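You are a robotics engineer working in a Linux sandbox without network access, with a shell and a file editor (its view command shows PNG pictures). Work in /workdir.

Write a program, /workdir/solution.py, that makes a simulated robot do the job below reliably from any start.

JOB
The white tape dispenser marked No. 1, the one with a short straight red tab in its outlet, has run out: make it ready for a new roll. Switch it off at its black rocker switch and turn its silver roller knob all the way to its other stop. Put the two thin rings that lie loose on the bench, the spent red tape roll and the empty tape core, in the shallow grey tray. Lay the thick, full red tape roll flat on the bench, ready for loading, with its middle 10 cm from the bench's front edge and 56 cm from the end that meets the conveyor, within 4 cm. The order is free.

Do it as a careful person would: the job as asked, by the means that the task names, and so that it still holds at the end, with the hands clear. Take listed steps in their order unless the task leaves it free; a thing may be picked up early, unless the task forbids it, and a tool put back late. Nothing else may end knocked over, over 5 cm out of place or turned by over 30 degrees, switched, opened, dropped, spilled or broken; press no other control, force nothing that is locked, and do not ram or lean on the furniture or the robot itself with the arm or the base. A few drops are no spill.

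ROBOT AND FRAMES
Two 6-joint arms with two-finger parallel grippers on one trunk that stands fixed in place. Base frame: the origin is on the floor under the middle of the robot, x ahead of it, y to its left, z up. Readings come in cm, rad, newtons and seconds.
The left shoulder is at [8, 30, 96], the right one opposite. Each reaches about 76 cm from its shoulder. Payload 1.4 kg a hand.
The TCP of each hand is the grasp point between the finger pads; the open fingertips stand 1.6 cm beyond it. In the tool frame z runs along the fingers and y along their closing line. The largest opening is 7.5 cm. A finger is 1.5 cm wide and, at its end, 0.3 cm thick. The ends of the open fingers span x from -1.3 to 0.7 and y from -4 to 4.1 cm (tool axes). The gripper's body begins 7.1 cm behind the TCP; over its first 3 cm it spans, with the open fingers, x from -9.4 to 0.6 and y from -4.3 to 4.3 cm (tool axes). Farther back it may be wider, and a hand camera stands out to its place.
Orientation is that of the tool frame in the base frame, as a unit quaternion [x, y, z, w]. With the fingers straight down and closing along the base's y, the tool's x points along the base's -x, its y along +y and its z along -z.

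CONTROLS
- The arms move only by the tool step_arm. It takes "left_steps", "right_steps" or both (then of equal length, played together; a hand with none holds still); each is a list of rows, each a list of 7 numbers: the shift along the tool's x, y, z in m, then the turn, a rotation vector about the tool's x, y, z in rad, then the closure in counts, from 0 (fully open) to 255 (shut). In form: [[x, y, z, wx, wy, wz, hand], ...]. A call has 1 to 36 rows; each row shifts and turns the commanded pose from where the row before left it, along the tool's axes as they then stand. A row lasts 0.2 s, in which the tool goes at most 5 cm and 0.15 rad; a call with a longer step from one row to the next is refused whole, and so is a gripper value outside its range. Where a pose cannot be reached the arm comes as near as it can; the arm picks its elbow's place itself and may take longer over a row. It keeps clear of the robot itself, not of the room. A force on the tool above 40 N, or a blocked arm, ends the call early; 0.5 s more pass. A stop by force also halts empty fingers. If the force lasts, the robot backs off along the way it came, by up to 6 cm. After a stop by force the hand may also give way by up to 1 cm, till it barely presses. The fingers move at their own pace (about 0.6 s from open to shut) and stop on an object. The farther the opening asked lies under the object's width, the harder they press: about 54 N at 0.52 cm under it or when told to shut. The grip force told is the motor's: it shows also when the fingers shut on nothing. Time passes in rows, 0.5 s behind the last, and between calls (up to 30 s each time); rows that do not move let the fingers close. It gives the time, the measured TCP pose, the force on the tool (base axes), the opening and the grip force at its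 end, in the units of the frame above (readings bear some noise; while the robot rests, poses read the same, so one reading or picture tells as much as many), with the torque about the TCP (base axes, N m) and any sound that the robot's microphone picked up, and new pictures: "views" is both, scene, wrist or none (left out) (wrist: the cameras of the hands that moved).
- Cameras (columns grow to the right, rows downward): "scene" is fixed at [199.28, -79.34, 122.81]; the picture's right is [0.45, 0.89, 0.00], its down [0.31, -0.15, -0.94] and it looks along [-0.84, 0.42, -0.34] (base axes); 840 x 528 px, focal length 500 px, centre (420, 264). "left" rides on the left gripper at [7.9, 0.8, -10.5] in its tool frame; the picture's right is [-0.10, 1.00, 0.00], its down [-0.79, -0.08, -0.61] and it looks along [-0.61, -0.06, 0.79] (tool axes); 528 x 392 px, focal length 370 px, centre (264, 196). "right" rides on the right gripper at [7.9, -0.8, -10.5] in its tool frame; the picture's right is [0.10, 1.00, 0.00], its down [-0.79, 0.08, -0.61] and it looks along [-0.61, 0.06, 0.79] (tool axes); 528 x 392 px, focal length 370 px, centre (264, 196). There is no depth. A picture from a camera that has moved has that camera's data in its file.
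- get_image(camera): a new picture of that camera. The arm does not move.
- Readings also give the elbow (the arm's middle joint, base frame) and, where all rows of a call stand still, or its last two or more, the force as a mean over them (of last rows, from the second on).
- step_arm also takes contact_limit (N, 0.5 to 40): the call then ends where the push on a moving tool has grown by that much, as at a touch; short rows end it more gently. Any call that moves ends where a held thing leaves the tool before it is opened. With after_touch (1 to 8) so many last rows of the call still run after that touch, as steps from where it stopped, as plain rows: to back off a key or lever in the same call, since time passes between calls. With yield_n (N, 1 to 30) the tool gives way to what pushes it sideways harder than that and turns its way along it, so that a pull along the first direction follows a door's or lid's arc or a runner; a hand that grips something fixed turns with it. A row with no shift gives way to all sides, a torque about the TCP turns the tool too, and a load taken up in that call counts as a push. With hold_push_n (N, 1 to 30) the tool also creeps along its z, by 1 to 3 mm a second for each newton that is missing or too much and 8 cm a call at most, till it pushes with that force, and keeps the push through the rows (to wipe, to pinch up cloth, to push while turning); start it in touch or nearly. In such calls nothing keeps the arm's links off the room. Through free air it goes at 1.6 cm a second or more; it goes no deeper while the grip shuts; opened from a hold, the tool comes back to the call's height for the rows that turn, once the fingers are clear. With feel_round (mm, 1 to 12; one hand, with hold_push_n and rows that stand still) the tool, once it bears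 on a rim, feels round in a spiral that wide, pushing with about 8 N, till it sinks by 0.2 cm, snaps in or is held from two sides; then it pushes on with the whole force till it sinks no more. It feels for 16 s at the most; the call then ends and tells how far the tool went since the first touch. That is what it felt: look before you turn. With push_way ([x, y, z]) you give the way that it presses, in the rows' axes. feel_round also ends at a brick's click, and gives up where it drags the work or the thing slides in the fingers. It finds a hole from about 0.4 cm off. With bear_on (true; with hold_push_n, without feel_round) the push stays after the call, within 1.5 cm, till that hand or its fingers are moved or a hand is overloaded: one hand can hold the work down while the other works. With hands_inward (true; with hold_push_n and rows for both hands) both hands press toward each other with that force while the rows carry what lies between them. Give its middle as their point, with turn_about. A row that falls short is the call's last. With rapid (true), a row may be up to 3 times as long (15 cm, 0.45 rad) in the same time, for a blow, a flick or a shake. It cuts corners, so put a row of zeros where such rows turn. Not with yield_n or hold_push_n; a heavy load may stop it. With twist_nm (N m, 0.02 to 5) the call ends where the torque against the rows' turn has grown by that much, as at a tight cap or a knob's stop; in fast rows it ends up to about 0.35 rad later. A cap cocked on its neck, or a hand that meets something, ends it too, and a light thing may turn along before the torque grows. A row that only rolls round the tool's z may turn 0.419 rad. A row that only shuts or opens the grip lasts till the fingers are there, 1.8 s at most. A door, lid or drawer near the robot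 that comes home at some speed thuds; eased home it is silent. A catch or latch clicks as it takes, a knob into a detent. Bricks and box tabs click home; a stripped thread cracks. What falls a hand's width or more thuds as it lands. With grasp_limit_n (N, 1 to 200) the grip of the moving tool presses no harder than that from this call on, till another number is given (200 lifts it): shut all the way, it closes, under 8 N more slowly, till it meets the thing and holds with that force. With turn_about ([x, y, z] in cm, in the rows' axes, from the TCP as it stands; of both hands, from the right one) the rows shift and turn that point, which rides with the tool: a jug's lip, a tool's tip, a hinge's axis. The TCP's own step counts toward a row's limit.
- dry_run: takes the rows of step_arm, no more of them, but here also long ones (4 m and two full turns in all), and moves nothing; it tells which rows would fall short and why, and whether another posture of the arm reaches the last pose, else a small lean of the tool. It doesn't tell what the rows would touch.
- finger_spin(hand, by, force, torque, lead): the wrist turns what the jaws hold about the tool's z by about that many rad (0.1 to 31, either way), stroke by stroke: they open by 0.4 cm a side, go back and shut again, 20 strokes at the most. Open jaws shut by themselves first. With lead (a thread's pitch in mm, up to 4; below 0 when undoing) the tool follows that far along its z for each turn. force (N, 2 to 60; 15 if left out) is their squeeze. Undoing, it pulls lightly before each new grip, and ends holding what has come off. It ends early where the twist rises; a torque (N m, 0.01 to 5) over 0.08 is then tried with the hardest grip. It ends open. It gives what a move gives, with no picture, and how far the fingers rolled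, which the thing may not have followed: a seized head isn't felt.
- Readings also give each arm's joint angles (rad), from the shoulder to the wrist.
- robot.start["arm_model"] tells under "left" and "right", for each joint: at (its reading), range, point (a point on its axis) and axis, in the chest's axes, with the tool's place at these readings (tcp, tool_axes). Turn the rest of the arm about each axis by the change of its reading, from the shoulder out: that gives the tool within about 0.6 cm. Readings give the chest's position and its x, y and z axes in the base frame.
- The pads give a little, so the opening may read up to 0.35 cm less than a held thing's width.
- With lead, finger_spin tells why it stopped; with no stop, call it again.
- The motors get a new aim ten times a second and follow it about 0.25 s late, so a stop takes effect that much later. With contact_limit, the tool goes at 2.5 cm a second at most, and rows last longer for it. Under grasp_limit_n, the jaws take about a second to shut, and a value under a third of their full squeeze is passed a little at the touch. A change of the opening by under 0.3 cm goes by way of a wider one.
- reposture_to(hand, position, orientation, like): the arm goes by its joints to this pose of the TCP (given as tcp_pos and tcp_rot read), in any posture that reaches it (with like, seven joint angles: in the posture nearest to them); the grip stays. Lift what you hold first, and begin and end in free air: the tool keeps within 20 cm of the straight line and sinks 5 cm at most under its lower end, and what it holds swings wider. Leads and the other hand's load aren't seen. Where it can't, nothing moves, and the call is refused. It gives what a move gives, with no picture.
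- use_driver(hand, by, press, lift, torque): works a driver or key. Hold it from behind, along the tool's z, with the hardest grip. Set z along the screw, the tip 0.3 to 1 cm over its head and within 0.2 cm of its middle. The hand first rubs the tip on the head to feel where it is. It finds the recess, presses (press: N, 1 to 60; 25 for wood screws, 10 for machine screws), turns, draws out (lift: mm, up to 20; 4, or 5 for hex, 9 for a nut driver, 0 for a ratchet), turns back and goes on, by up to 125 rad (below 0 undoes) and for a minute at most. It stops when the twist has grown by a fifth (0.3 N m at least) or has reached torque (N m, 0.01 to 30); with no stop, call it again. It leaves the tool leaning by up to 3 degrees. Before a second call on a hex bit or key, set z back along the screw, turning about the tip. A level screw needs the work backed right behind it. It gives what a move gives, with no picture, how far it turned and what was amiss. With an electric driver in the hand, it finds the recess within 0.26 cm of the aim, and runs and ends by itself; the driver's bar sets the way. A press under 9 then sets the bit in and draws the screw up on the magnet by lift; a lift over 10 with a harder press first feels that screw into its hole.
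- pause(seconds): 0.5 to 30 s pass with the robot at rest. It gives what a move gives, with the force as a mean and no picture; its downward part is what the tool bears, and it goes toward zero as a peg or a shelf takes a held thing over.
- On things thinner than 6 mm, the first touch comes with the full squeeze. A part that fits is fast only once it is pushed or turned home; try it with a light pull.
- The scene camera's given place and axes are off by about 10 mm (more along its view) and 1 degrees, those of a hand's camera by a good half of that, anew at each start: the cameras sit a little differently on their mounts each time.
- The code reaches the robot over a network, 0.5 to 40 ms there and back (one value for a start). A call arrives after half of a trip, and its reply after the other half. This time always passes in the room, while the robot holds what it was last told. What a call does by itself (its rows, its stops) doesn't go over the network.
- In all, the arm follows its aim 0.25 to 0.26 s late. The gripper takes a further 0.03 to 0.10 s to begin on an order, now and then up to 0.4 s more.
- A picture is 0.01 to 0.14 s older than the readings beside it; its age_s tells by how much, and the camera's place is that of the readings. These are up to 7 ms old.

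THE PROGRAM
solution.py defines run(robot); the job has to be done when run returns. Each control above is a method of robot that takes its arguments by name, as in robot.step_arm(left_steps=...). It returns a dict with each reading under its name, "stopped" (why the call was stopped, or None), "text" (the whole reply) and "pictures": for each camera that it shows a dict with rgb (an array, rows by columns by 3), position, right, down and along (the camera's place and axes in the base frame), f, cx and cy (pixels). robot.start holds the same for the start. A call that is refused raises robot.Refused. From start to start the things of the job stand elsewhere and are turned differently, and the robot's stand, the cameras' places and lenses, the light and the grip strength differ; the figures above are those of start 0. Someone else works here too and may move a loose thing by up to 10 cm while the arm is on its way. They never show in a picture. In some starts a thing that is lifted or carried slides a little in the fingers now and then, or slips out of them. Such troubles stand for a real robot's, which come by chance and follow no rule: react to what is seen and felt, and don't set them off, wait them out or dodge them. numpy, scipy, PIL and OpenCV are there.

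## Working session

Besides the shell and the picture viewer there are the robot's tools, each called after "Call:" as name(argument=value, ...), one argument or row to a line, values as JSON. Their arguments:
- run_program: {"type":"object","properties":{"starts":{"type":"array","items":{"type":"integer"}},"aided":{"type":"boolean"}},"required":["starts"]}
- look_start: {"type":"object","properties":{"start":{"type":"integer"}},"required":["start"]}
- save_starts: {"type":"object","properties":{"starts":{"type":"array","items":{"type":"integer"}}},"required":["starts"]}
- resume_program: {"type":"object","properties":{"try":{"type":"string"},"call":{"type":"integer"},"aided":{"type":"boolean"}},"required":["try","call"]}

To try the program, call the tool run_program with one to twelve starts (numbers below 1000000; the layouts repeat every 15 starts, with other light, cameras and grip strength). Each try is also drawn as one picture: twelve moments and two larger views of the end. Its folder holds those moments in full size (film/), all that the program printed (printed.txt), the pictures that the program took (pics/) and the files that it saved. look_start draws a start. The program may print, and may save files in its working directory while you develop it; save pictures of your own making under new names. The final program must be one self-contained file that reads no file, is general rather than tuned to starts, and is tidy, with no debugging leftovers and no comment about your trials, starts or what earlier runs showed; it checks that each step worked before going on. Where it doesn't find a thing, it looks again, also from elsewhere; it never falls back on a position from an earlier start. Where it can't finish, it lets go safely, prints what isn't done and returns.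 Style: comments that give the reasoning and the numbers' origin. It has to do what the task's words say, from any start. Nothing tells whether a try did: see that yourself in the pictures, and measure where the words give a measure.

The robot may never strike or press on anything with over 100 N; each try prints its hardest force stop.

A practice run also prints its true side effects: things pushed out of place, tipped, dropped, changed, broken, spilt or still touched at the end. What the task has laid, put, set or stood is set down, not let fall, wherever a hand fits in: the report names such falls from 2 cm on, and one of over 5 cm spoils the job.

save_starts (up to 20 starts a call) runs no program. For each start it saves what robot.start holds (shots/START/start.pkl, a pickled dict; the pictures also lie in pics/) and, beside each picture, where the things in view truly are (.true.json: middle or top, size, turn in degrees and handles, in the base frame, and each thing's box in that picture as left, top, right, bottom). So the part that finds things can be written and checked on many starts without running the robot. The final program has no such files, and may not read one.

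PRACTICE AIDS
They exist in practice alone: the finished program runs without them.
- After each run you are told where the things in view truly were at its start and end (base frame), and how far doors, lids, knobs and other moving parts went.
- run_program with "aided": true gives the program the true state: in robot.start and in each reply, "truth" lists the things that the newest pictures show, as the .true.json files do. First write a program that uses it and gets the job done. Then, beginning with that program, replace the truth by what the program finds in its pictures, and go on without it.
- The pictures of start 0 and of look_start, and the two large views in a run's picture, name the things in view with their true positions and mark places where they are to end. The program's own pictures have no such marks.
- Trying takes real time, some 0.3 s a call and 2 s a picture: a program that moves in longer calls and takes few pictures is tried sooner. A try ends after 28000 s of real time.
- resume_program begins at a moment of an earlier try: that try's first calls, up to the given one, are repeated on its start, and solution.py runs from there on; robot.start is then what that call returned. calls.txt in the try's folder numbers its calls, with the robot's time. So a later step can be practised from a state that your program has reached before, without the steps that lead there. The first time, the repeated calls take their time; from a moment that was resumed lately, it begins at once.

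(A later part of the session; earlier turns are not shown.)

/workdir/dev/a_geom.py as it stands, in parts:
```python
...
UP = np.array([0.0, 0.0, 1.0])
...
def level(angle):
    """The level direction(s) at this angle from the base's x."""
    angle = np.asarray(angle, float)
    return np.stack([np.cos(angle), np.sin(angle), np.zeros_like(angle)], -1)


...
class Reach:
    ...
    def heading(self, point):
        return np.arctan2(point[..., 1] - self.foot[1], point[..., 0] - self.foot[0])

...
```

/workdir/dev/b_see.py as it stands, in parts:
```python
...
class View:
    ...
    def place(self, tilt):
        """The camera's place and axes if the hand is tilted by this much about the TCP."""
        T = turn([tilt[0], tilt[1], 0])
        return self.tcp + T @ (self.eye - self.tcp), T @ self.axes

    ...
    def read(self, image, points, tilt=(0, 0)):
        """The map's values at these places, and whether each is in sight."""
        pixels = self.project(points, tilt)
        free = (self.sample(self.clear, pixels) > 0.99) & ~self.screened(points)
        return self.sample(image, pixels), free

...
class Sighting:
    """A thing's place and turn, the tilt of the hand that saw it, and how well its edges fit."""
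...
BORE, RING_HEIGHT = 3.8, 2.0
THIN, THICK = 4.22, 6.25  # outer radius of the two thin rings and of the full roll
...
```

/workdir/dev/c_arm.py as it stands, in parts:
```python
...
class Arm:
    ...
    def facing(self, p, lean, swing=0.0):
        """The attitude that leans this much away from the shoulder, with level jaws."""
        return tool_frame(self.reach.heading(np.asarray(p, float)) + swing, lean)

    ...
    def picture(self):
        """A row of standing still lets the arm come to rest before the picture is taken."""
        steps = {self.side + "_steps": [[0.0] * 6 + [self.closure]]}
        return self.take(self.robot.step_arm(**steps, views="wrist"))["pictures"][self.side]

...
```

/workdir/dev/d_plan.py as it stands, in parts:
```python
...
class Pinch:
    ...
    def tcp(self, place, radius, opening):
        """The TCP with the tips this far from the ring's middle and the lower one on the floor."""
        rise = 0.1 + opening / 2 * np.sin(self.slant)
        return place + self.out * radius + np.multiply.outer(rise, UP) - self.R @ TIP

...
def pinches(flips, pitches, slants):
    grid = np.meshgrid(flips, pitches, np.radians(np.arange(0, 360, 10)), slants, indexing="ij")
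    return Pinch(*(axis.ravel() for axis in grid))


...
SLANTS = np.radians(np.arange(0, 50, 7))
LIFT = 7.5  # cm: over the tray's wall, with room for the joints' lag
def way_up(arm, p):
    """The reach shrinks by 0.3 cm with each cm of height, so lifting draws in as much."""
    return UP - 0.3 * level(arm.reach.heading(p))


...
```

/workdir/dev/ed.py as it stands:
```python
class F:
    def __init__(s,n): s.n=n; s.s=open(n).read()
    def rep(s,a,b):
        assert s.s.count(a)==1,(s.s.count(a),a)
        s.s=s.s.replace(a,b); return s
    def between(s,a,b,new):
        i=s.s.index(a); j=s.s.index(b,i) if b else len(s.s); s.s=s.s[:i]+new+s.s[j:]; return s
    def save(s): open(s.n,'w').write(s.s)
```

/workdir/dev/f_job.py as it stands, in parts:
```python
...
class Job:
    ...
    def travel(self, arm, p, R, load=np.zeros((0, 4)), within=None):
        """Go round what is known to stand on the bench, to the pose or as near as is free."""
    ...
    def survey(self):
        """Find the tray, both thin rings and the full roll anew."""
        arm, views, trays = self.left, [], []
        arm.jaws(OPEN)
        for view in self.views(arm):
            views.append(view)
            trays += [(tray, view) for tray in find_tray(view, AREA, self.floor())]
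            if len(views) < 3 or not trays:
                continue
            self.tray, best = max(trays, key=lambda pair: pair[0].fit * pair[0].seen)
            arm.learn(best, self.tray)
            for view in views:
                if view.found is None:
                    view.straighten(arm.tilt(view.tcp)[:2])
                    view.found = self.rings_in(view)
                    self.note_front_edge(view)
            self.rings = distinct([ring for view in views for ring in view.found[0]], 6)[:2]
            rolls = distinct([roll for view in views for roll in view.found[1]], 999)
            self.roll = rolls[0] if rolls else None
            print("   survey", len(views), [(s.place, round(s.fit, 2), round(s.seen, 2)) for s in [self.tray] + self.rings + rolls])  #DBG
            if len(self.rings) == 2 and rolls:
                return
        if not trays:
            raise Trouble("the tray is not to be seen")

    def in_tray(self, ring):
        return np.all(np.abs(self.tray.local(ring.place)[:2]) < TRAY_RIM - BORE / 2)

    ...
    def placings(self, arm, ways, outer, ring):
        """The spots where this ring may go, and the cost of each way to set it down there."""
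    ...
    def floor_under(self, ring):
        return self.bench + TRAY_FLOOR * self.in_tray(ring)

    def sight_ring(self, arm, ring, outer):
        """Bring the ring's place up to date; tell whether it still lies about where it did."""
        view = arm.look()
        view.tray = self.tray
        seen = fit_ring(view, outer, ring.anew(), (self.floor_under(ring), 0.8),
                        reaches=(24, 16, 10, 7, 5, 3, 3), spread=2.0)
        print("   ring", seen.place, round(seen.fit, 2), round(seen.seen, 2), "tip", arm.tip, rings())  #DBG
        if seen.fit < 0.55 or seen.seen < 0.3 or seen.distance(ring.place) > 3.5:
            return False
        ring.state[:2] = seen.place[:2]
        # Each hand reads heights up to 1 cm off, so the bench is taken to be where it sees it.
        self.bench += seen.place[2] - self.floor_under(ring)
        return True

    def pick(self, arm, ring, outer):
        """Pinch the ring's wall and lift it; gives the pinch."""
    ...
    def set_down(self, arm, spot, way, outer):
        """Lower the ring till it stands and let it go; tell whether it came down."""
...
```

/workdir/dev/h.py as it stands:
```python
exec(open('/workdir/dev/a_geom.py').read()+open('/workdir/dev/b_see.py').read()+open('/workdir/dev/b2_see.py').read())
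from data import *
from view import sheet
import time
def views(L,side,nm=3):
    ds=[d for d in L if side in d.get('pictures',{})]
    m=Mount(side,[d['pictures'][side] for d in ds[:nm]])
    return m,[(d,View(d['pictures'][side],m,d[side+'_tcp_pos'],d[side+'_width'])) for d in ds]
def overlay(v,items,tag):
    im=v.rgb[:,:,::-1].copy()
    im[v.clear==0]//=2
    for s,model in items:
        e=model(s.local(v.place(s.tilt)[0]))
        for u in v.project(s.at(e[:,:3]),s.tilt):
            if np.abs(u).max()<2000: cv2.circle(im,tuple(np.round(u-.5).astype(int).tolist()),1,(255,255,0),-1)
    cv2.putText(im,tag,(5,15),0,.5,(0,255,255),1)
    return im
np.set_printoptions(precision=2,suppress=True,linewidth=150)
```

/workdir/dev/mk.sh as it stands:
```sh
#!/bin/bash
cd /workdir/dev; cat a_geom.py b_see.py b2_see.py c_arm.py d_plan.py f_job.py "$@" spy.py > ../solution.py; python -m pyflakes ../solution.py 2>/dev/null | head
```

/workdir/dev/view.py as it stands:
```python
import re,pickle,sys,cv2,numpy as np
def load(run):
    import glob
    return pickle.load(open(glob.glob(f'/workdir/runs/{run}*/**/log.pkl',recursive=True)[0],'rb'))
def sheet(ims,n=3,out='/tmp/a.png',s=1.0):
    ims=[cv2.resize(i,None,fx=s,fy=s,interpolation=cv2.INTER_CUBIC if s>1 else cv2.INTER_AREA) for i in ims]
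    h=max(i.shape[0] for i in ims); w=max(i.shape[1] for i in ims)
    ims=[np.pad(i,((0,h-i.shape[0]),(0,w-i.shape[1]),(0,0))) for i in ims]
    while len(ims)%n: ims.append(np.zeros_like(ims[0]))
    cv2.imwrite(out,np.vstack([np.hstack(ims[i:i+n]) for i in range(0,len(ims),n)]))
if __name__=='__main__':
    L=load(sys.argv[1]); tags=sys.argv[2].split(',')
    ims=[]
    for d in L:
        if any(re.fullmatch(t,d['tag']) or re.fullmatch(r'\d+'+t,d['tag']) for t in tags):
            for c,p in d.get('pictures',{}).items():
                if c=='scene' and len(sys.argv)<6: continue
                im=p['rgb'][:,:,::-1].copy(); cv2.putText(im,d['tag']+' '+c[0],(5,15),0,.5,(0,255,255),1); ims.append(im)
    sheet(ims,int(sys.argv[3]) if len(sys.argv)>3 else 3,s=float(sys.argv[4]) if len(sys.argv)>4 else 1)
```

```bash
cd /workdir/runs/009_start10; ls; ls pics | head -5; grep -n "==\|pinch\|survey\|place\|tray\|TROUBLE\|shut" printed.txt | cut -c1-230 | head -50; sed -n 1,3p calls.txt | cut -c1-200; ls ../007_start0; cat /workdir/shots/10/*left*.true.json 2>/dev/null | head -c 300; ls /workdir/shots/10 /workdir/shots/10/pics
```

```text
calls.txt
film.png
printed.txt
solution.py
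1:== switch_off
14:== turn_knob
32:== find_end
37:== <lambda>
38:== clear_rings
43:   survey 3 [(array([70.28,  7.68, 77.27]), np.float64(0.91), np.float64(0.85)), (array([ 59.11, -11.87,  78.43]), np.float64(0.95), np.float64(1.0)), (array([70.66, -9.93, 77.87]), np.float64(0.98), np.float64(0.83)), (array([
44:   pinch 2.2 5.0 [f1 p40 a110 s14]
48:   shut [ 0.36 -0.24 -0.28] [-0.4 -0.6  2.3] 0.35
49:   place [65.1  11.73 79.1 ] 10.1 [f1 p40 a130 s0]
50:   tray [70.28  7.68 77.27 -0.06  0.    0.  ] 0.0 0.0 was [70.28  7.68 77.27] spen[63.0, 11.9, 88.9]5 empt[70.4, -8.1, 79.0]0 tape[63.2, 32.7, 79.0]0 wast[70.0, 9.0, 80.5]0
51:   place [63.58  4.19 79.1 ] 9.2 [f1 p40 a80 s0]
52:   tray [69.14  7.71 78.19 -0.04  0.    0.  ] 0.0 0.0 was [69.14  7.71 78.19] spen[60.8, 5.5, 87.6]3 empt[70.4, -8.1, 79.0]0 tape[63.2, 32.7, 79.0]0 wast[70.0, 9.0, 80.5]0
53:   place [60.72  4.11 79.1 ] 5.1 [f1 p40 a90 s0]
54:   tray [64.5   7.68 79.57 -0.05  0.    0.  ] 0.0 0.0 was [64.5   7.68 79.57] spen[58.4, 5.2, 87.1]3 empt[70.4, -8.1, 79.0]0 tape[63.2, 32.7, 79.0]0 wast[70.0, 9.0, 80.5]0
55:TROUBLE the tray does not stay in its place spen[38.2, 12.5, 102.5]21 empt[70.4, -8.1, 79.0]0 tape[63.2, 32.7, 79.0]0 wast[70.0, 9.0, 80.5]0
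56:== clear_rings
60:   survey 3 [(array([70.11,  7.55, 77.74]), np.float64(0.94), np.float64(0.85)), (array([ 58.29, -11.54,  79.33]), np.float64(0.95), np.float64(1.0)), (array([69.75, -9.52, 78.69]), np.float64(0.96), np.float64(0.84)), (array([
61:   pinch 1.6 4.1 [f1 p40 a110 s14]
65:   shut [ 0.08 -0.12 -0.33] [-3.4  2.6  0.2] 0.38
66:   place [64.89 11.57 79.11] 11.3 [f1 p40 a130 s0]
67:   tray [70.11  7.55 77.74 -0.05  0.    0.  ] 0.0 0.0 was [70.11  7.55 77.74] spen[62.9, 11.8, 89.2]4 empt[70.4, -8.1, 79.0]0 tape[63.2, 32.7, 79.0]0 wast[70.0, 9.0, 80.5]0
68:   place [63.61  4.16 79.11] 9.4 [f1 p40 a80 s0]
69:   tray [69.18  7.68 78.17 -0.04  0.    0.  ] 0.0 0.0 was [69.18  7.68 78.17] spen[61.0, 5.5, 87.3]3 empt[70.4, -8.1, 79.0]0 tape[63.2, 32.7, 79.0]0 wast[70.0, 9.0, 80.5]0
70:   place [64.91 11.66 79.11] 11.3 [f1 p40 a130 s0]
71:   tray [70.16  7.69 77.62 -0.05  0.    0.  ] 0.0 0.0 was [70.16  7.69 77.62] spen[62.6, 12.1, 87.4]2 empt[70.4, -8.1, 79.0]0 tape[63.2, 32.7, 79.0]0 wast[70.0, 9.0, 80.5]0
72:TROUBLE the tray does not stay in its place spen[38.0, 12.4, 102.1]19 empt[70.4, -8.1, 79.0]0 tape[63.2, 32.7, 79.0]0 wast[70.0, 9.0, 80.5]0
73:== clear_rings
77:   survey 3 [(array([70.12,  7.58, 77.77]), np.float64(0.94), np.float64(0.85)), (array([ 58.15, -11.56,  79.34]), np.float64(0.96), np.float64(1.0)), (array([69.77, -9.45, 78.68]), np.float64(0.98), np.float64(0.86)), (array([
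78:   pinch 1.5 4.0 [f1 p40 a110 s14]
82:   shut [-0.08  0.01 -0.28] [-4.   4.7  2. ] 0.38
83:   place [64.91 11.6  79.1 ] 11.5 [f1 p40 a130 s0]
84:   tray [70.12  7.58 77.77 -0.05  0.    0.  ] 0.0 0.0 was [70.12  7.58 77.77] spen[62.9, 11.9, 89.0]4 empt[70.4, -8.1, 79.0]0 tape[63.2, 32.7, 79.0]0 wast[70.0, 9.0, 80.5]0
85:   place [63.55  4.16 79.1 ] 9.3 [f1 p40 a80 s0]
86:   tray [69.12  7.67 78.19 -0.04  0.    0.  ] 0.0 0.0 was [69.12  7.67 78.19] spen[60.7, 5.4, 87.4]2 empt[70.4, -8.1, 79.0]0 tape[63.2, 32.7, 79.0]0 wast[70.0, 9.0, 80.5]0
87:   place [63.6   4.21 79.1 ] 9.4 [f1 p40 a80 s0]
88:   tray [69.17  7.71 78.23 -0.04  0.    0.  ] 0.0 0.0 was [69.17  7.71 78.23] spen[61.1, 5.3, 87.7]1 empt[70.4, -8.1, 79.0]0 tape[63.2, 32.7, 79.0]0 wast[70.0, 9.0, 80.5]0
89:TROUBLE the tray does not stay in its place spen[38.2, 12.5, 102.0]19 empt[70.4, -8.1, 79.0]0 tape[63.2, 32.7, 79.0]0 wast[70.0, 9.0, 80.5]0
90:== clear_rings
94:   survey 3 [(array([70.13,  7.59, 77.78]), np.float64(0.93), np.float64(0.84)), (array([ 58.19, -11.54,  79.35]), np.float64(0.96), np.float64(1.0)), (array([69.97, -9.57, 78.67]), np.float64(0.97), np.float64(0.81)), (array([
95:   pinch 1.5 4.1 [f1 p40 a110 s14]
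99:   shut [ 0.16 -0.1  -0.08] [-0.5 -0.3  1.3] 0.36
100:   place [64.91 11.61 79.1 ] 11.5 [f1 p40 a130 s0]
101:   tray [70.13  7.59 77.78 -0.05  0.    0.  ] 0.0 0.0 was [70.13  7.59 77.78] spen[63.0, 11.9, 88.8]4 empt[70.4, -8.1, 79.0]0 tape[63.2, 32.7, 79.0]0 wast[70.0, 9.0, 80.5]0
102:   place [63.86  4.24 79.1 ] 9.7 [f1 p40 a80 s0]
103:   tray [69.44  7.73 78.24 -0.04  0.    0.  ] 0.0 0.0 was [69.44  7.73 78.24] spen[60.9, 5.2, 87.2]1 empt[70.4, -8.1, 79.0]0 tape[63.2, 32.7, 79.0]0 wast[70.0, 9.0, 80.5]0
104:   place [63.95  4.21 79.1 ] 9.7 [f1 p40 a80 s0]
105:   tray [69.53  7.69 78.2  -0.04  0.    0.  ] 0.0 0.0 was [69.53  7.69 78.2 ] spen[61.7, 5.5, 87.4]4 empt[70.4, -8.1, 79.0]0 tape[63.2, 32.7, 79.0]0 wast[70.0, 9.0, 80.5]0
106:TROUBLE the tray does not stay in its place spen[38.3, 12.6, 102.0]16 empt[70.4, -8.1, 79.0]0 tape[63.2, 32.7, 79.0]0 wast[70.0, 9.0, 80.5]0
107:== clear_rings
111:   survey 3 [(array([70.11,  7.61, 77.81]), np.float64(0.94), np.float64(0.85)), (array([ 58.29, -11.55,  79.37]), np.float64(0.96), np.float64(1.0)), (array([69.73, -9.46, 78.69]), np.float64(0.96), np.float64(0.84)), (array(
1 1.5 s step_arm
2 2.6 s step_arm
3 3.4 s step_arm
calls.txt
film.png
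log.pkl
printed.txt
solution.py
/workdir/shots/10:
pics
start.pkl

/workdir/shots/10/pics:
000_left.json
000_left.png
000_left.true.json
000_right.json
000_right.png
000_right.true.json
000_scene.json
000_scene.png
000_scene.true.jsonls: cannot access 'pics': No such file or directory
```

```bash
cd /workdir/runs/009_start10; sed -n 1,55p printed.txt | cut -c1-420; tail -32 printed.txt | cut -c1-300; python - <<'E'
import json
for t in json.load(open('/workdir/shots/10/pics/000_scene.true.json')) if isinstance(json.load(open('/workdir/shots/10/pics/000_scene.true.json')),list) else json.load(open('/workdir/shots/10/pics/000_scene.true.json')).get('things',[]):
    print({k:v for k,v in t.items() if k!='box'})
E
```

```text
== switch_off
   mount right [ 0.53 -0.1   0.74] 0.7956866
   tab [ 56.88 -31.11  92.79   0.12  -0.     0.  ] 0.9657534246575342 0.0
   front 0.33 [ 53.43 -22.9   78.  ] [ 1.   -0.03  0.  ]
   disp [ 56.63 -30.93  92.85   0.12   0.     0.  ] 0.98 0.99 tip [-1.59 -0.35  7.91] [7.0, 70.0]
   disp [ 56.65 -30.89  92.91   0.12   0.     0.  ] 0.94 0.84 tip [0.5  0.13 5.08] [7.0, 70.0]
   rocker 1.1999999999999997 9.44141603902119
   disp [ 56.57 -30.94  92.96   0.11   0.     0.  ] 0.93 0.61 tip [0.45 0.09 1.46] [7.0, 70.0]
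   disp [ 56.55 -30.98  92.81   0.11  -0.    -0.  ] 0.97 0.78 tip [1.03 0.01 2.95] [7.0, 70.0]
   disp [ 56.56 -31.03  92.83   0.11  -0.    -0.  ] 0.94 0.69 tip [0.71 0.07 2.14] [7.0, 70.0]
   pressed [ 0.89 -0.01  0.65] [ 6.8 -0.3  8. ]
   disp [ 56.63 -31.1   92.89   0.11  -0.     0.  ] 0.95 0.85 tip [0.61 0.09 5.04] [-7.0, 70.0]
   rocker 0.925 -5.765796793604774
== turn_knob
   disp [ 56.43 -31.1   92.93   0.12   0.    -0.  ] 0.94 0.81 tip [0.55 5.68 4.47] [-7.0, 70.0]
   knob -66.0 [-7.0, 70.0]
   disp [ 56.42 -31.13  93.06   0.12   0.01   0.  ] 0.95 0.9 tip [0.09 5.8  5.29] [-7.0, 70.0]
   disp [ 56.39 -31.2   93.01   0.12  -0.     0.  ] 0.9 0.84 tip [0.27 5.92 3.39] [-7.0, 70.0]
   gripped [0.32 5.75 0.35] 1.83
   disp [ 56.45 -31.    92.87   0.12  -0.01  -0.  ] 0.95 0.81 tip [0.51 5.39 4.46] [-7.0, -0.3]
   knob 3.0000000000000004 [-7.0, -0.3]
   disp [ 56.49 -31.12  93.09   0.12   0.01  -0.  ] 0.95 0.9 tip [-0.06  5.99  5.71] [-7.0, -0.3]
   disp [ 56.41 -31.19  93.01   0.12   0.     0.  ] 0.9 0.85 tip [0.38 5.93 3.32] [-7.0, -0.3]
   gripped [0.29 5.65 0.15] 1.76
   disp [ 56.37 -31.03  92.84   0.12  -0.01  -0.  ] 0.92 0.74 tip [0.62 5.62 4.98] [-7.0, -52.4]
   knob 54.0 [-7.0, -52.4]
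   disp [ 56.45 -31.06  92.99   0.11   0.01  -0.  ] 0.97 0.97 tip [0.39 5.86 5.87] [-7.0, -52.4]
   disp [ 56.35 -31.12  92.97   0.11   0.     0.  ] 0.95 0.87 tip [0.38 5.82 3.25] [-7.0, -52.4]
   gripped [0.34 5.7  0.16] 1.82
   disp [ 56.44 -31.02  92.92   0.12  -0.01   0.  ] 0.97 0.78 tip [0.22 5.53 4.11] [-7.0, -70.0]
   knob 66.0 [-7.0, -70.0]
== find_end
   front 0.23 [ 54.12 -51.94  77.45] [1. 0. 0.]
   end 0.88 [ 60.7  -64.53  78.  ]
   front 0.24 [ 54.8  -53.92  77.45] [1.   0.05 0.  ]
   end 0.9 [ 60.72 -64.33  78.  ]
== <lambda>
== clear_rings
   mount left [ 0.45 -0.46  0.77] 0.8868415
   front 0.86 [53.87 32.7  77.45] [ 1.   -0.05  0.  ]
   front 0.96 [53.35  8.28 77.45] [ 1.   -0.05  0.  ]
   front 0.86 [53.91 -7.36 77.45] [ 1.   -0.08  0.  ]
   survey 3 [(array([70.28,  7.68, 77.27]), np.float64(0.91), np.float64(0.85)), (array([ 59.11, -11.87,  78.43]), np.float64(0.95), np.float64(1.0)), (array([70.66, -9.93, 77.87]), np.float64(0.98), np.float64(0.83)), (array([63.58, 31.72, 78.32]), np.float64(0.88), np.float64(1.0))]
   pinch 2.2 5.0 [f1 p40 a110 s14]
   ring [ 59.01 -11.28  78.81] 0.85 0.95 tip [49.49 -8.63 88.1 ] spen[59.2, -10.7, 79.0]0 empt[70.4, -8.1, 79.0]0 tape[63.2, 32.7, 79.0]0 wast[70.0, 9.0, 80.5]0
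   ring [ 59.03 -11.04  78.7 ] 0.84 0.95 tip [52.81 -7.81 85.38] spen[59.2, -10.7, 79.0]0 empt[70.4, -8.1, 79.0]0 tape[63.2, 32.7, 79.0]0 wast[70.0, 9.0, 80.5]0
   down [ 0.04 -0.07 -0.07] [-5.5  3.7  1.2]
   shut [ 0.36 -0.24 -0.28] [-0.4 -0.6  2.3] 0.35
   place [65.1  11.73 79.1 ] 10.1 [f1 p40 a130 s0]
   tray [70.28  7.68 77.27 -0.06  0.    0.  ] 0.0 0.0 was [70.28  7.68 77.27] spen[63.0, 11.9, 88.9]5 empt[70.4, -8.1, 79.0]0 tape[63.2, 32.7, 79.0]0 wast[70.0, 9.0, 80.5]0
   place [63.58  4.19 79.1 ] 9.2 [f1 p40 a80 s0]
   tray [69.14  7.71 78.19 -0.04  0.    0.  ] 0.0 0.0 was [69.14  7.71 78.19] spen[60.8, 5.5, 87.6]3 empt[70.4, -8.1, 79.0]0 tape[63.2, 32.7, 79.0]0 wast[70.0, 9.0, 80.5]0
   place [60.72  4.11 79.1 ] 5.1 [f1 p40 a90 s0]
   tray [64.5   7.68 79.57 -0.05  0.    0.  ] 0.0 0.0 was [64.5   7.68 79.57] spen[58.4, 5.2, 87.1]3 empt[70.4, -8.1, 79.0]0 tape[63.2, 32.7, 79.0]0 wast[70.0, 9.0, 80.5]0
TROUBLE the tray does not stay in its place spen[38.2, 12.5, 102.5]21 empt[70.4, -8.1, 79.0]0 tape[63.2, 32.7, 79.0]0 wast[70.0, 9.0, 80.5]0
   front 0.88 [53.64  9.14 78.5 ] [ 1.   -0.05  0.  ]
   front 0.88 [53.3  -8.96 78.5 ] [1. 0. 0.]
   survey 3 [(array([69.76, 10.59, 78.18]), np.float64(1.0), np.float64(0.88))]
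   front 0.96 [53.   -0.92 78.5 ] [ 1.   -0.03  0.  ]
   survey 4 [(array([69.99, 10.96, 78.06]), np.float64(1.0), np.float64(0.91))]
   front 0.89 [53.92 40.27 78.5 ] [ 1.   -0.08  0.  ]
   survey 5 [(array([69.99, 10.96, 78.06]), np.float64(1.0), np.float64(0.91))]
   front 0.6 [ 53.42 -12.75  78.5 ] [ 1.   -0.08  0.  ]
   survey 6 [(array([69.99, 10.96, 78.06]), np.float64(1.0), np.float64(0.91))]
   front 0.94 [53.12 49.6  78.5 ] [ 1.   -0.05  0.  ]
   survey 7 [(array([69.99, 10.96, 78.06]), np.float64(1.0), np.float64(0.91))]
   front 0.93 [52.13  2.95 78.5 ] [ 1.   -0.03  0.  ]
   survey 8 [(array([69.99, 10.96, 78.06]), np.float64(1.0), np.float64(0.91))]
TROUBLE the full roll is not to be seen spen[60.8, -13.4, 79.0]0 empt[70.4, -8.1, 79.0]0 tape[63.6, -7.5, 81.0]0 wast[69.7, 12.1, 80.5]0
== lay_roll
   front 0.88 [53.11 31.42 78.5 ] [ 1.   -0.05  0.  ]
   front 0.88 [53.15  9.06 78.5 ] [ 1.   -0.05  0.  ]
   front 0.85 [53.26 -9.47 78.5 ] [1. 0. 0.]
   survey 3 [(array([69.75, 10.52, 78.17]), np.float64(1.0), np.float64(0.87)), (array([63.37, -8.88, 78.97]), np.float64(0.72), np.float64(0.64))]
   front 0.91 [53.14 -1.56 78.5 ] [ 1.   -0.03  0.  ]
   survey 4 [(array([69.99, 10.97, 78.11]), np.float64(1.0), np.float64(0.92)), (array([63.37, -8.88, 78.97]), np.float64(0.72), np.float64(0.64))]
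   front 0.92 [53.49 37.31 78.5 ] [ 1.   -0.05  0.  ]
   survey 5 [(array([69.99, 10.97, 78.11]), np.float64(1.0), np.float64(0.92)), (array([63.37, -8.88, 78.97]), np.float64(0.72), np.float64(0.64))]
   front 0.57 [ 53.46 -13.38  78.5 ] [ 1.   -0.05  0.  ]
   survey 6 [(array([69.99, 10.97, 78.11]), np.float64(1.0), np.float64(0.92)), (array([63.37, -8.88, 78.97]), np.float64(0.72), np.float64(0.64))]
   front 0.97 [52.87 49.21 78.5 ] [ 1.   -0.05  0.  ]
   survey 7 [(array([69.99, 10.97, 78.11]), np.float64(1.0), np.float64(0.92)), (array([63.37, -8.88, 78.97]), np.float64(0.72), np.float64(0.64))]
   front 0.9 [52.49  2.21 78.5 ] [ 1.   -0.03  0.  ]
   survey 8 [(array([69.99, 10.97, 78.11]), np.float64(1.0), np.float64(0.92)), (array([63.37, -8.88, 78.97]), np.float64(0.72), np.float64(0.64))]
   goal [63.3  -8.06 78.5 ] [63.37 -8.88 78.97]
== <lambda>
calls 442 time 711.7
{'name': 'first dispenser power switch', 'centre': [56.2, -31.1, 93.9], 'handles': [[55.5, -31.2, 94.0]], 'moves': 'turns', 'axis': [0.13, -0.99, 0.0], 'pivot': [56.2, -31.1, 93.8], 'now': 7.0, 'shut_open': [-7.0, 7.0]}
{'name': 'first dispenser roller knob', 'centre': [55.8, -25.3, 94.6], 'handles': [[55.8, -25.3, 94.8]], 'moves': 'turns', 'axis': [0.0, 0.0, -1.0], 'pivot': [55.8, -25.3, 93.4], 'now': 70.0, 'shut_open': [-70.0, 70.0]}
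{'name': 'spent tape roll', 'centre': [59.2, -10.7, 79.0], 'size': [8.5, 8.5, 2.0], 'yaw': 179.0, 'tilt': 0, 'foot_top_z': [78.0, 80.0]}
{'name': 'waste tray', 'centre': [70.0, 9.0, 80.5], 'size': [20.0, 27.0, 5.0], 'yaw': -90.0, 'tilt': 0, 'foot_top_z': [78.0, 83.0]}
{'name': 'empty tape core', 'centre': [70.4, -8.1, 79.0], 'size': [8.4, 8.4, 2.0], 'yaw': -78.0, 'tilt': 0, 'foot_top_z': [78.0, 80.0]}
{'name': 'tape roll', 'centre': [63.2, 32.7, 79.0], 'size': [12.5, 12.5, 2.0], 'yaw': -180.0, 'tilt': 0, 'foot_top_z': [78.0, 80.0]}
{'name': 'bench dispenser corner', 'top': [108.0, -12.0, 78.0], 'size': [100.0, 104.0], 'yaw': -90.0}
{'name': 'tape tab', 'centre': [51.1, -25.9, 85.9], 'corners': [[54.2, -26.5, 86.0], [53.9, -24.5, 86.0], [48.0, -25.3, 85.6], [48.3, -27.3, 85.6]], 'top_z': 86.0, 'own_corners': [[48.0, -25.3, 85.6], [48.3, -27.3, 85.6], [54.2, -26.5, 86.0], [53.9, -24.5, 86.0]], 'lies_open': 1.0}
{'name': 'short tape strip', 'centre': [52.5, -39.9, 78.8], 'corners': [[60.7, -39.9, 74.6], [60.5, -37.9, 74.6], [47.9, -39.5, 77.7], [48.1, -41.5, 77.7]], 'top_z': 86.0, 'own_corners': [[60.5, -37.9, 74.6], [60.7, -39.9, 74.6], [56.0, -40.5, 86.0], [55.8, -38.5, 86.0]], 'lies_open': 0.56}
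{'name': 'second dispenser roller knob', 'centre': [57.6, -39.3, 94.6], 'handles': [[57.6, -39.3, 94.8]], 'moves': 'turns', 'axis': [0.0, 0.0, -1.0], 'pivot': [57.6, -39.3, 93.4], 'now': 70.0, 'shut_open': [-70.0, 70.0]}
{'name': 'first tape dispenser', 'centre': [63.3, -25.9, 85.7], 'size': [13.7, 22.9, 15.4], 'yaw': -82.0, 'tilt': 0, 'foot_top_z': [78.0, 93.4]}
{'name': 'second tape dispenser', 'centre': [65.1, -39.9, 85.7], 'size': [13.7, 22.9, 15.4], 'yaw': -82.0, 'tilt': 0, 'foot_top_z': [78.0, 93.4]}
{'name': 'first dispenser mode switch', 'centre': [69.8, -29.3, 93.9], 'handles': [[69.1, -29.3, 94.2]], 'moves': 'turns', 'axis': [0.13, -0.99, 0.0], 'pivot': [69.8, -29.3, 93.8], 'now': -7.0, 'shut_open': [-7.0, 7.0]}
{'name': 'first dispenser reel hub', 'centre': [71.5, -23.8, 91.0], 'moves': 'turns', 'axis': [0.13, -0.99, 0.0], 'pivot': [71.4, -23.2, 91.0], 'now': 0.0, 'shut_open': [0.0, 360.0]}
{'name': 'second dispenser reel hub', 'centre': [73.3, -37.8, 91.0], 'moves': 'turns', 'axis': [0.13, -0.99, 0.0], 'pivot': [73.2, -37.2, 91.0], 'now': 0.1, 'shut_open': [0.0, 360.0]}
{'name': 'second dispenser mode switch', 'centre': [71.6, -43.3, 93.9], 'handles': [[70.9, -43.3, 94.2]], 'moves': 'turns', 'axis': [0.13, -0.99, 0.0], 'pivot': [71.6, -43.3, 93.8], 'now': -7.0, 'shut_open': [-7.0, 7.0]}
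```

View /workdir/runs/009_start10/film.png

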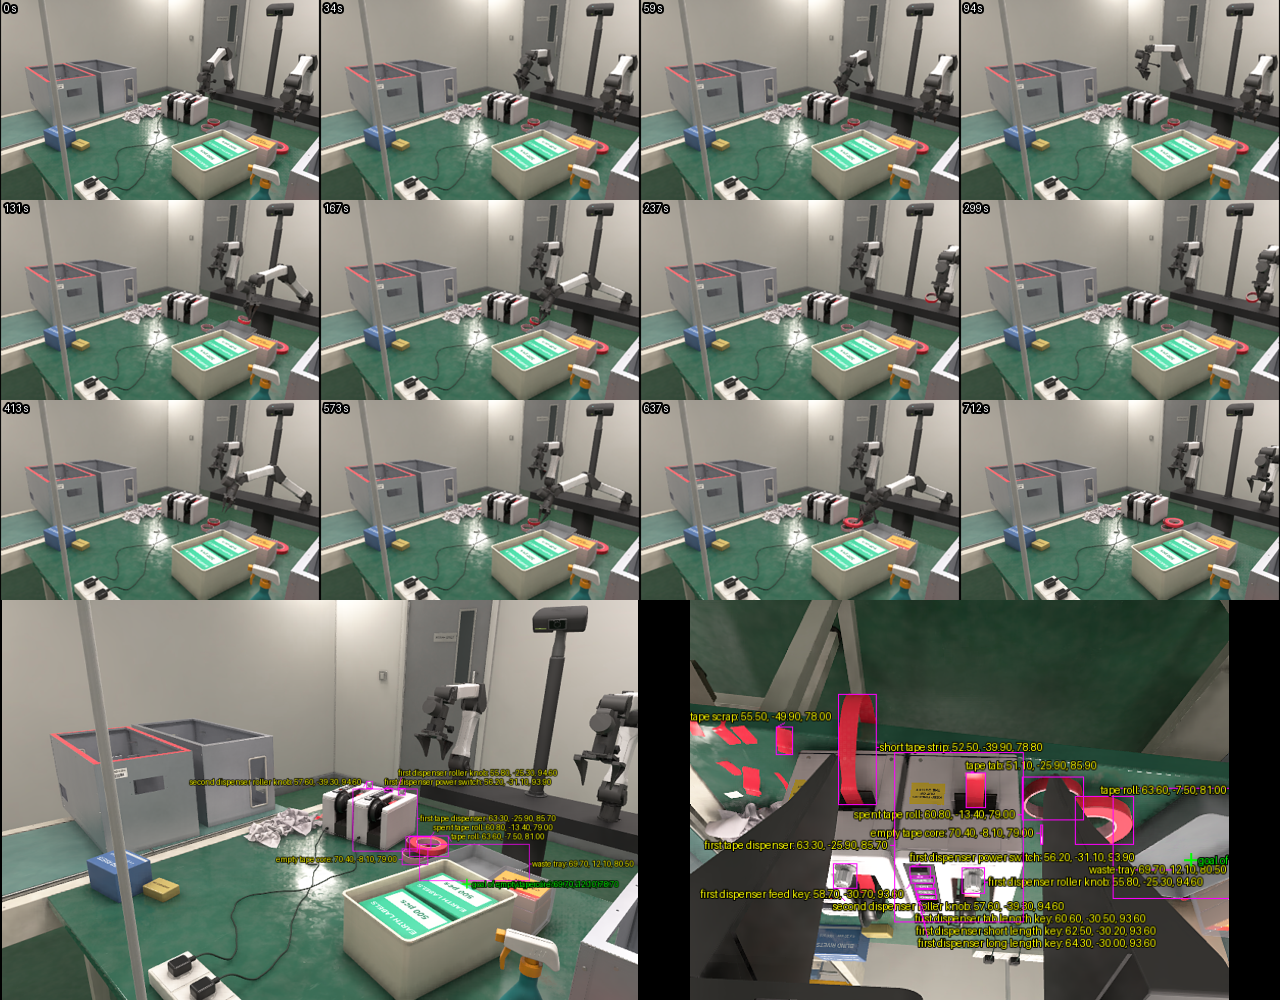

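```bash
cd /workdir/dev; cat st3.py; time python st3.py 2>&1 | cut -c1-220 | head -70
```

```text
from h import *
exec(open('c_arm.py').read()+open('d_plan.py').read())
def truth(s):
    th={}
    for c in ['scene','right','left']:
        for t in json.load(open(f'/workdir/shots/{s}/pics/000_{c}.true.json'))['things']: th.setdefault(t['name'],t)
    return th
class Rb: pass
W=pinches([-1,1],PITCHES,SLANTS)
def d(P): return f'[f{P.flip} p{np.degrees(P.pitch):.0f} a{np.degrees(P.azimuth):.0f} s{np.degrees(P.slant):.0f}]'
for s in [0,3,5,8,9,10,11,14]:
    rb=Rb(); rb.start=pickle.load(open(f'../shots/{s}/start.pkl','rb'))
    T=truth(s); b=T['bench dispenser corner']['top']; goal=np.array([b[0]-44,b[1]+3,78])
    D=Sighting([b[0]-51.8,b[1]-19.1,93.4,np.radians(8),0,0]); tray=Sighting([*T['waste tray']['centre'][:2],78,0,0,0])
    pl=lambda n:np.array([*T[n]['centre'][:2],78])
    fixed=dispenser_solids(D)+tray_solids(tray)
    print('start',s,b)
    for side in ['left','right']:
        A=Arm(rb,side); t=time.time()
        spots=[tray.at([x,y,.4]) for x in (-7,-5,-3,-1,1) for y in (-3.75,0,3.75)]
        pc=np.array([pinch_costs(A,W,q,THIN,1.6,fixed) for q in spots])
        print(' ',side,'spots f-1',pc[:,W.flip<0].min(1).round(1),'f+1',pc[:,W.flip>0].min(1).round(1),round(time.time()-t,1))
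        for name,place,outer,sol,pcs in [('spent',pl('spent tape roll'),THIN,[disc(pl('empty tape core'),THIN)],pc.min(0)),('core',pl('empty tape core'),THIN,[],pc.min(0)),('roll',pl('tape roll'),THICK,[],pinch_costs(A,W,goal,THICK,3.7,fixed))]:
            a=pinch_costs(A,W,place,outer,outer-1,fixed+sol).reshape(10,-1); c=pcs.reshape(10,-1)
            k=(a.min(1)+c.min(1)).argmin(); n=a.shape[1]
            print('    ',name,a[k].min().round(1),d(W[k*n+a[k].argmin()]),c[k].min().round(1),d(W[k*n+c[k].argmin()]),' best alone',a.min().round(1),c.min().round(1))
start 0 [103.0, -12.0, 78.0]
  left spots f-1 [inf 0.6 0.1 2.3 0.  0.  3.1 0.4 0.1 2.1 0.9 0.3 2.7 1.5 0.5] f+1 [0.  0.2 inf 0.  0.  2.5 0.4 0.4 3.3 2.  1.3 2.8 2.7 2.8 3.7] 0.6
     spent 0.3 [f-1 p30 a200 s7] 0.0 [f-1 p30 a250 s0]  best alone 0.2 0.0
     core 5.1 [f-1 p40 a180 s28] 0.4 [f-1 p40 a250 s0]  best alone 5.1 0.0
     roll 0.2 [f-1 p40 a240 s0] 0.5 [f-1 p40 a210 s7]  best alone 0.0 0.5
  right spots f-1 [inf 1.4 1.7 inf 3.  3.3 inf 4.6 4.1 inf inf 8.2 inf inf inf] f+1 [4.2 inf inf 3.  inf inf 3.2 inf inf 2.3 4.6 inf 3.3 4.8 inf] 0.3
     spent 0.2 [f-1 p40 a250 s0] 1.4 [f-1 p40 a280 s0]  best alone 0.1 1.4
     core 0.7 [f1 p40 a120 s0] 2.3 [f1 p40 a160 s14]  best alone 0.7 1.4
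     roll inf [f-1 p0 a0 s0] 12.9 [f-1 p0 a180 s42]  best alone inf 0.3
start 3 [98.0, -12.0, 78.0]
  left spots f-1 [inf 0.3 0.1 2.3 0.1 0.  0.5 0.1 0.  0.5 0.3 0.1 1.3 0.4 0.1] f+1 [0.  0.  1.  0.  0.  2.2 0.1 0.2 1.5 0.4 0.5 1.9 1.2 0.6 2.3] 0.8
     spent 0.0 [f-1 p30 a210 s0] 0.0 [f-1 p30 a250 s0]  best alone 0.0 0.0
     core 1.3 [f-1 p40 a180 s14] 0.4 [f-1 p40 a250 s0]  best alone 1.3 0.0
     roll 0.2 [f-1 p40 a240 s0] 0.2 [f-1 p40 a220 s0]  best alone 0.0 0.2
  right spots f-1 [inf 0.7 0.4 inf 0.3 0.4 inf 0.7 1.2 inf 5.6 4.4 inf 5.7 8. ] f+1 [2.1 3.9 inf 0.7 2.4 3.9 0.6 1.5 6.9 0.4 1.4 5.1 0.4 2.  7.7] 0.5
     spent 0.2 [f1 p40 a120 s0] 0.4 [f1 p40 a160 s7]  best alone 0.0 0.3
     core 0.7 [f1 p40 a120 s0] 0.4 [f1 p40 a160 s7]  best alone 0.7 0.3
     roll 10.8 [f1 p40 a200 s42] 1.0 [f1 p40 a130 s0]  best alone 10.8 0.4
start 5 [103.0, -7.0, 78.0]
  left spots f-1 [inf 0.2 0.1 2.3 0.  0.  1.2 0.4 0.2 1.3 0.8 0.3 2.3 1.3 0.3] f+1 [0.  0.1 inf 0.  0.  2.4 0.4 0.4 1.6 1.2 1.3 1.6 2.2 1.3 2.9] 0.7
     spent 0.0 [f-1 p30 a230 s0] 0.0 [f-1 p30 a250 s0]  best alone 0.0 0.0
     core 2.4 [f-1 p40 a190 s14] 0.3 [f-1 p40 a260 s0]  best alone 2.4 0.0
     roll 0.2 [f-1 p40 a230 s0] 0.2 [f-1 p40 a220 s0]  best alone 0.0 0.2
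  right spots f-1 [ inf  inf  inf  inf  inf 10.9  inf  inf  9.6  inf  inf 12.1  inf  inf  inf] f+1 [inf inf inf inf inf inf inf inf inf inf inf inf  8. inf inf] 0.2
     spent 0.2 [f1 p40 a130 s0] 8.0 [f1 p40 a170 s28]  best alone 0.0 8.0
     core 0.8 [f1 p40 a120 s0] 8.0 [f1 p40 a170 s28]  best alone 0.8 8.0
     roll inf [f-1 p0 a0 s0] 16.7 [f-1 p0 a180 s49]  best alone inf 0.8
start 8 [108.0, -2.0, 78.0]
  left spots f-1 [inf 1.4 0.9 3.3 0.2 0.2 4.5 0.5 0.4 6.4 5.5 2.5 8.4 5.  3. ] f+1 [0.5 0.7 inf 0.2 0.2 3.3 0.5 0.4 4.9 4.9 5.4 7.2 7.6 5.7 8.5] 0.5
     spent 0.2 [f-1 p40 a240 s0] 0.2 [f-1 p40 a260 s0]  best alone 0.0 0.2
     core 6.9 [f-1 p40 a180 s28] 0.2 [f-1 p40 a260 s0]  best alone 6.5 0.2
     roll 0.2 [f-1 p40 a230 s0] 0.2 [f-1 p40 a220 s0]  best alone 0.0 0.2
  right spots f-1 [inf inf inf inf inf inf inf inf inf inf inf inf inf inf inf] f+1 [inf inf inf inf inf inf inf inf inf inf inf inf inf inf inf] 0.1
     spent inf [f-1 p0 a0 s0] inf [f-1 p0 a0 s0]  best alone 0.2 inf
     core inf [f-1 p0 a0 s0] inf [f-1 p0 a0 s0]  best alone 12.0 inf
     roll inf [f-1 p0 a0 s0] inf [f-1 p0 a0 s0]  best alone inf 1.5
start 9 [103.0, -2.0, 78.0]
  left spots f-1 [inf 0.2 0.  2.4 0.  0.  1.  0.4 0.1 1.3 0.4 0.2 1.4 1.1 0.4] f+1 [0.  0.2 inf 0.  0.  2.4 0.3 0.4 1.1 0.9 0.5 1.5 1.2 1.2 1.6] 1.0
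     spent 0.0 [f-1 p30 a220 s0] 0.0 [f-1 p30 a260 s0]  best alone 0.0 0.0
     core 1.4 [f-1 p40 a180 s14] 0.2 [f-1 p40 a260 s0]  best alone 1.4 0.0
     roll 0.2 [f-1 p40 a260 s0] 0.2 [f-1 p40 a220 s0]  best alone 0.0 0.2
  right spots f-1 [inf inf inf inf inf inf inf inf inf inf inf inf inf inf inf] f+1 [inf inf inf inf inf inf inf inf inf inf inf inf inf inf inf] 0.2
     spent inf [f-1 p0 a0 s0] inf [f-1 p0 a0 s0]  best alone 0.0 inf
     core inf [f-1 p0 a0 s0] inf [f-1 p0 a0 s0]  best alone 4.5 inf
     roll inf [f-1 p0 a0 s0] inf [f-1 p0 a0 s0]  best alone inf 1.0
start 10 [108.0, -12.0, 78.0]
  left spots f-1 [inf 1.6 1.  3.3 0.4 0.3 4.6 0.8 0.4 5.7 3.4 1.3 8.2 4.3 1.6] f+1 [0.4 0.5 inf 0.2 0.2 3.4 0.6 0.5 inf 4.5 5.4 7.1 7.7 5.5 8.1] 0.6
     spent 1.1 [f-1 p40 a200 s14] 0.3 [f-1 p40 a260 s0]  best alone 1.1 0.2
     core 12.1 [f-1 p40 a190 s42] 0.3 [f-1 p40 a260 s0]  best alone 12.1 0.2
     roll 0.2 [f-1 p40 a270 s0] 4.4 [f-1 p40 a200 s21]  best alone 0.0 4.4
  right spots f-1 [inf inf inf inf inf inf inf inf inf inf inf inf inf inf inf] f+1 [inf inf inf inf inf inf inf inf inf inf inf inf inf inf inf] 0.2
     spent inf [f-1 p0 a0 s0] inf [f-1 p0 a0 s0]  best alone 0.0 inf
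     core 14.6 [f-1 p0 a170 s49] inf [f-1 p0 a0 s0]  best alone 4.7 inf
     roll inf [f-1 p0 a0 s0] 10.3 [f-1 p0 a180 s35]  best alone inf 0.6
start 11 [98.0, -12.0, 78.0]
  left spots f-1 [inf 0.3 0.1 2.3 0.1 0.  0.4 0.1 0.  0.5 0.3 0.1 1.3 0.4 0.1] f+1 [0.  0.  1.  0.  0.  2.2 0.1 0.2 1.5 0.4 0.5 1.9 1.2 0.6 2.3] 0.8
     spent 0.0 [f-1 p30 a210 s0] 0.0 [f-1 p30 a250 s0]  best alone 0.0 0.0
     core 1.3 [f-1 p40 a180 s14] 0.4 [f-1 p40 a250 s0]  best alone 1.3 0.0
     roll 0.3 [f-1 p40 a210 s0] 0.2 [f-1 p40 a220 s0]  best alone 0.0 0.2
  right spots f-1 [inf 0.7 0.4 inf 0.3 0.4 inf 0.7 1.2 inf 5.6 4.4 inf 5.7 8. ] f+1 [2.1 3.9 inf 0.7 2.4 3.9 0.6 1.5 6.9 0.4 1.4 5.1 0.4 2.  7.7] 0.4
     spent 0.2 [f1 p40 a130 s0] 0.4 [f1 p40 a160 s7]  best alone 0.2 0.3
     core 0.7 [f1 p40 a120 s0] 0.4 [f1 p40 a160 s7]  best alone 0.7 0.3
     roll 7.3 [f1 p30 a210 s35] 1.6 [f1 p30 a140 s0]  best alone 7.3 0.4
start 14 [98.0, -7.0, 78.0]
  left spots f-1 [1.7 0.2 0.1 2.3 0.  0.  0.2 0.1 0.  0.2 0.1 0.1 0.5 0.1 0.1] f+1 [0.  0.1 1.1 0.  0.  1.1 0.  0.1 0.4 0.1 0.1 0.5 0.1 0.1 0.7] 1.1
     spent 0.0 [f1 p30 a50 s0] 0.0 [f1 p30 a70 s0]  best alone 0.0 0.0
     core 0.4 [f1 p40 a100 s0] 0.2 [f1 p40 a80 s0]  best alone 0.4 0.0
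     roll 0.2 [f-1 p40 a280 s0] 0.2 [f-1 p40 a220 s0]  best alone 0.0 0.2
  right spots f-1 [inf 1.6 1.5 inf 3.  3.2 inf 4.5 4.4 inf inf 8.3 inf inf inf] f+1 [5.  inf inf 3.  inf inf 1.4 3.9 inf 1.1 3.8 9.6 2.1 4.4 inf] 0.3
     spent 0.2 [f1 p40 a130 s0] 1.1 [f1 p40 a160 s7]  best alone 0.0 1.1
real	0m11.532s
user	0m11.340s
sys	0m0.193s
```

```bash
cd /workdir/dev; cat > spy.py <<'E'


import pickle, time, zlib
LOG=[]; TRUTH={}; TAG=['']
np.set_printoptions(precision=2,suppress=True,linewidth=170,legacy='1.25')
class Spy:
    def __init__(self,robot):
        self._r=robot; self.Refused=robot.Refused; self.start=robot.start; self._keep('start',{},robot.start)
    def _keep(self,name,kw,r):
        d={k:v for k,v in r.items() if k not in ('arm_model','text','truth')}; d['call']=name; d['kw']=kw; d['tag']=f'{len(LOG)}{TAG[0]}'
        d['pictures']={c:{**p,'rgb':cv2.imencode('.jpg',p['rgb'],[1,97,cv2.IMWRITE_JPEG_SAMPLING_FACTOR,cv2.IMWRITE_JPEG_SAMPLING_FACTOR_444])[1]} for c,p in (r.get('pictures') or {}).items()}
        for t in r.get('truth',[]) or []: TRUTH[t['name']]=t
        if r.get('truth'): d['truth']=[t for t in r['truth'] if t['name'] in ('spent tape roll','empty tape core','tape roll','waste tray','bench dispenser corner','first tape dispenser')]
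        LOG.append(d)
    def __getattr__(self,name):
        def f(**kw):
            r=getattr(self._r,name)(**kw); self._keep(name,kw,r); return r
        return f
def state(): return [TRUTH.get('first dispenser '+n,{}).get('now') for n in ('power switch','roller knob')] if TRUTH else ''
def rings(): return f'#{len(LOG)-1} '+' '.join(f"{n[:4]}{TRUTH[n]['centre']}{TRUTH[n]['tilt']}" for n in ('spent tape roll','empty tape core','tape roll','waste tray') if n in TRUTH)
def show(P): return f'[f{P.flip} p{np.degrees(P.pitch):.0f} a{np.degrees(P.azimuth):.0f} s{np.degrees(P.slant):.0f}]'
def dump(): pickle.dump(LOG,open('log.pkl','wb'))
_run=run
def run(robot):
    t=time.time()
    try: _run(Spy(robot))
    finally: dump(); print('calls',len(LOG),'time',[d['time_s'] for d in LOG if 'time_s' in d][-1],'real',round(time.time()-t),'cpu',round(time.process_time()))
E
python - <<'E'
import numpy as np,cv2; print(np.__version__,cv2.__version__, cv2.IMWRITE_JPEG_SAMPLING_FACTOR_444)
E
python - <<'E'
s=open('view.py').read()
s=s.replace("""    return pickle.load(open(glob.glob(f'/workdir/runs/{run}*/**/log.pkl',recursive=True)[0],'rb'))""","""    L=pickle.load(open(glob.glob(f'/workdir/runs/{run}*/**/log.pkl',recursive=True)[0],'rb'))
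    for d in L:
        for p in d.get('pictures',{}).values():
            if p['rgb'].ndim<3: p['rgb']=cv2.imdecode(p['rgb'],1)
    return L""")
open('view.py','w').write(s)
E
cat > seed.py <<'E'


def seeded(robot):
    """dev: the right arm's findings from the truth"""
    job = Job(robot)
    b = TRUTH['bench dispenser corner']['top']
    job.dispensers = [Sighting([b[0]-51.8, b[1]-19.1, 93.4, np.radians(8), 0, 0]), Sighting([b[0]-50, b[1]-33.1, 93.4, np.radians(8), 0, 0])]
    job.front_points = [np.array([b[0]-54, y, 78.0]) for y in (-23, -52, -54)]
    job.inward = level(0.0); job.end_point = np.array([b[0]-54, b[1]-53, 78.0])
    return job
E
cat > x1.py <<'E'


def run(robot):
    job = seeded(robot); arm = job.left
    job.survey()
    ring = min(job.rings, key=lambda r: r.place[0])
    for outer in (THIN,):
        held = job.pick(arm, ring, THIN)
        ways, load = pinches([held.flip], [held.pitch], SLANTS), held.load(outer)
        for back, up, lean in ((22, 20, 0.25), (14, 14, 0.3), (10, 12, 0.45)):
            p = job.tray.place - back * level(arm.reach.heading(job.tray.place)) + up * UP
            job.travel(arm, p, arm.facing(p, lean), load); arm.picture(); print(arm.p, rings())
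        spots, costs = job.placings(arm, ways, outer, None)
        print(costs.min(1))
        which, how = np.unravel_index(costs.argmin(), costs.shape)
        spot, way = spots[which], ways[how]
        print("   place", spot, round(costs.min(), 1), show(way))
        p = way.tcp(spot, (BORE + outer) / 2, outer - BORE)
        for lift in (14, 10, LIFT):
            job.travel(arm, p + lift * way_up(arm, p), way.R, load); arm.picture(); print(arm.p, rings())
        print(job.set_down(arm, spot, way, outer))
    job.survey()
    ring = [r for r in job.rings if not job.in_tray(r)][0]
    held = job.pick(arm, ring, THIN); arm.picture(); print(arm.p, arm.width, rings())
    ways, load = pinches([held.flip], [held.pitch], SLANTS), held.load(outer)
    for back, up, lean in ((22, 20, 0.25), (14, 14, 0.3)):
        p = job.tray.place - back * level(arm.reach.heading(job.tray.place)) + up * UP
        job.travel(arm, p, arm.facing(p, lean), load); arm.picture(); print(arm.p, rings())
    spots, costs = job.placings(arm, ways, outer, None)
    which, how = np.unravel_index(costs.argmin(), costs.shape)
    spot, way = spots[which], ways[how]
    print("   place", spot, round(costs.min(), 1), show(way))
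    p = way.tcp(spot, (BORE + outer) / 2, outer - BORE)
    for lift in (12, LIFT):
        job.travel(arm, p + lift * way_up(arm, p), way.R, load); arm.picture(); print(arm.p, rings())
    print(job.set_down(arm, spot, way, outer))
    job.survey()
E
python - <<'E'
from ed import F
F('f_job.py').rep("""            self.tray, best = max(trays, key=lambda pair: pair[0].fit * pair[0].seen)
""","""            self.tray, best = max(trays, key=lambda pair: pair[0].fit * pair[0].seen)
            self.tray.state[2] = self.bench
""").rep("""        self.bench += seen.place[2] - self.floor_under(ring)
""","""        self.bench += seen.place[2] - self.floor_under(ring)
        self.tray.state[2] = self.bench
""").save()
E
./mk.sh seed.py x1.py
```

```text
2.3.5 4.12.0 1118481
```

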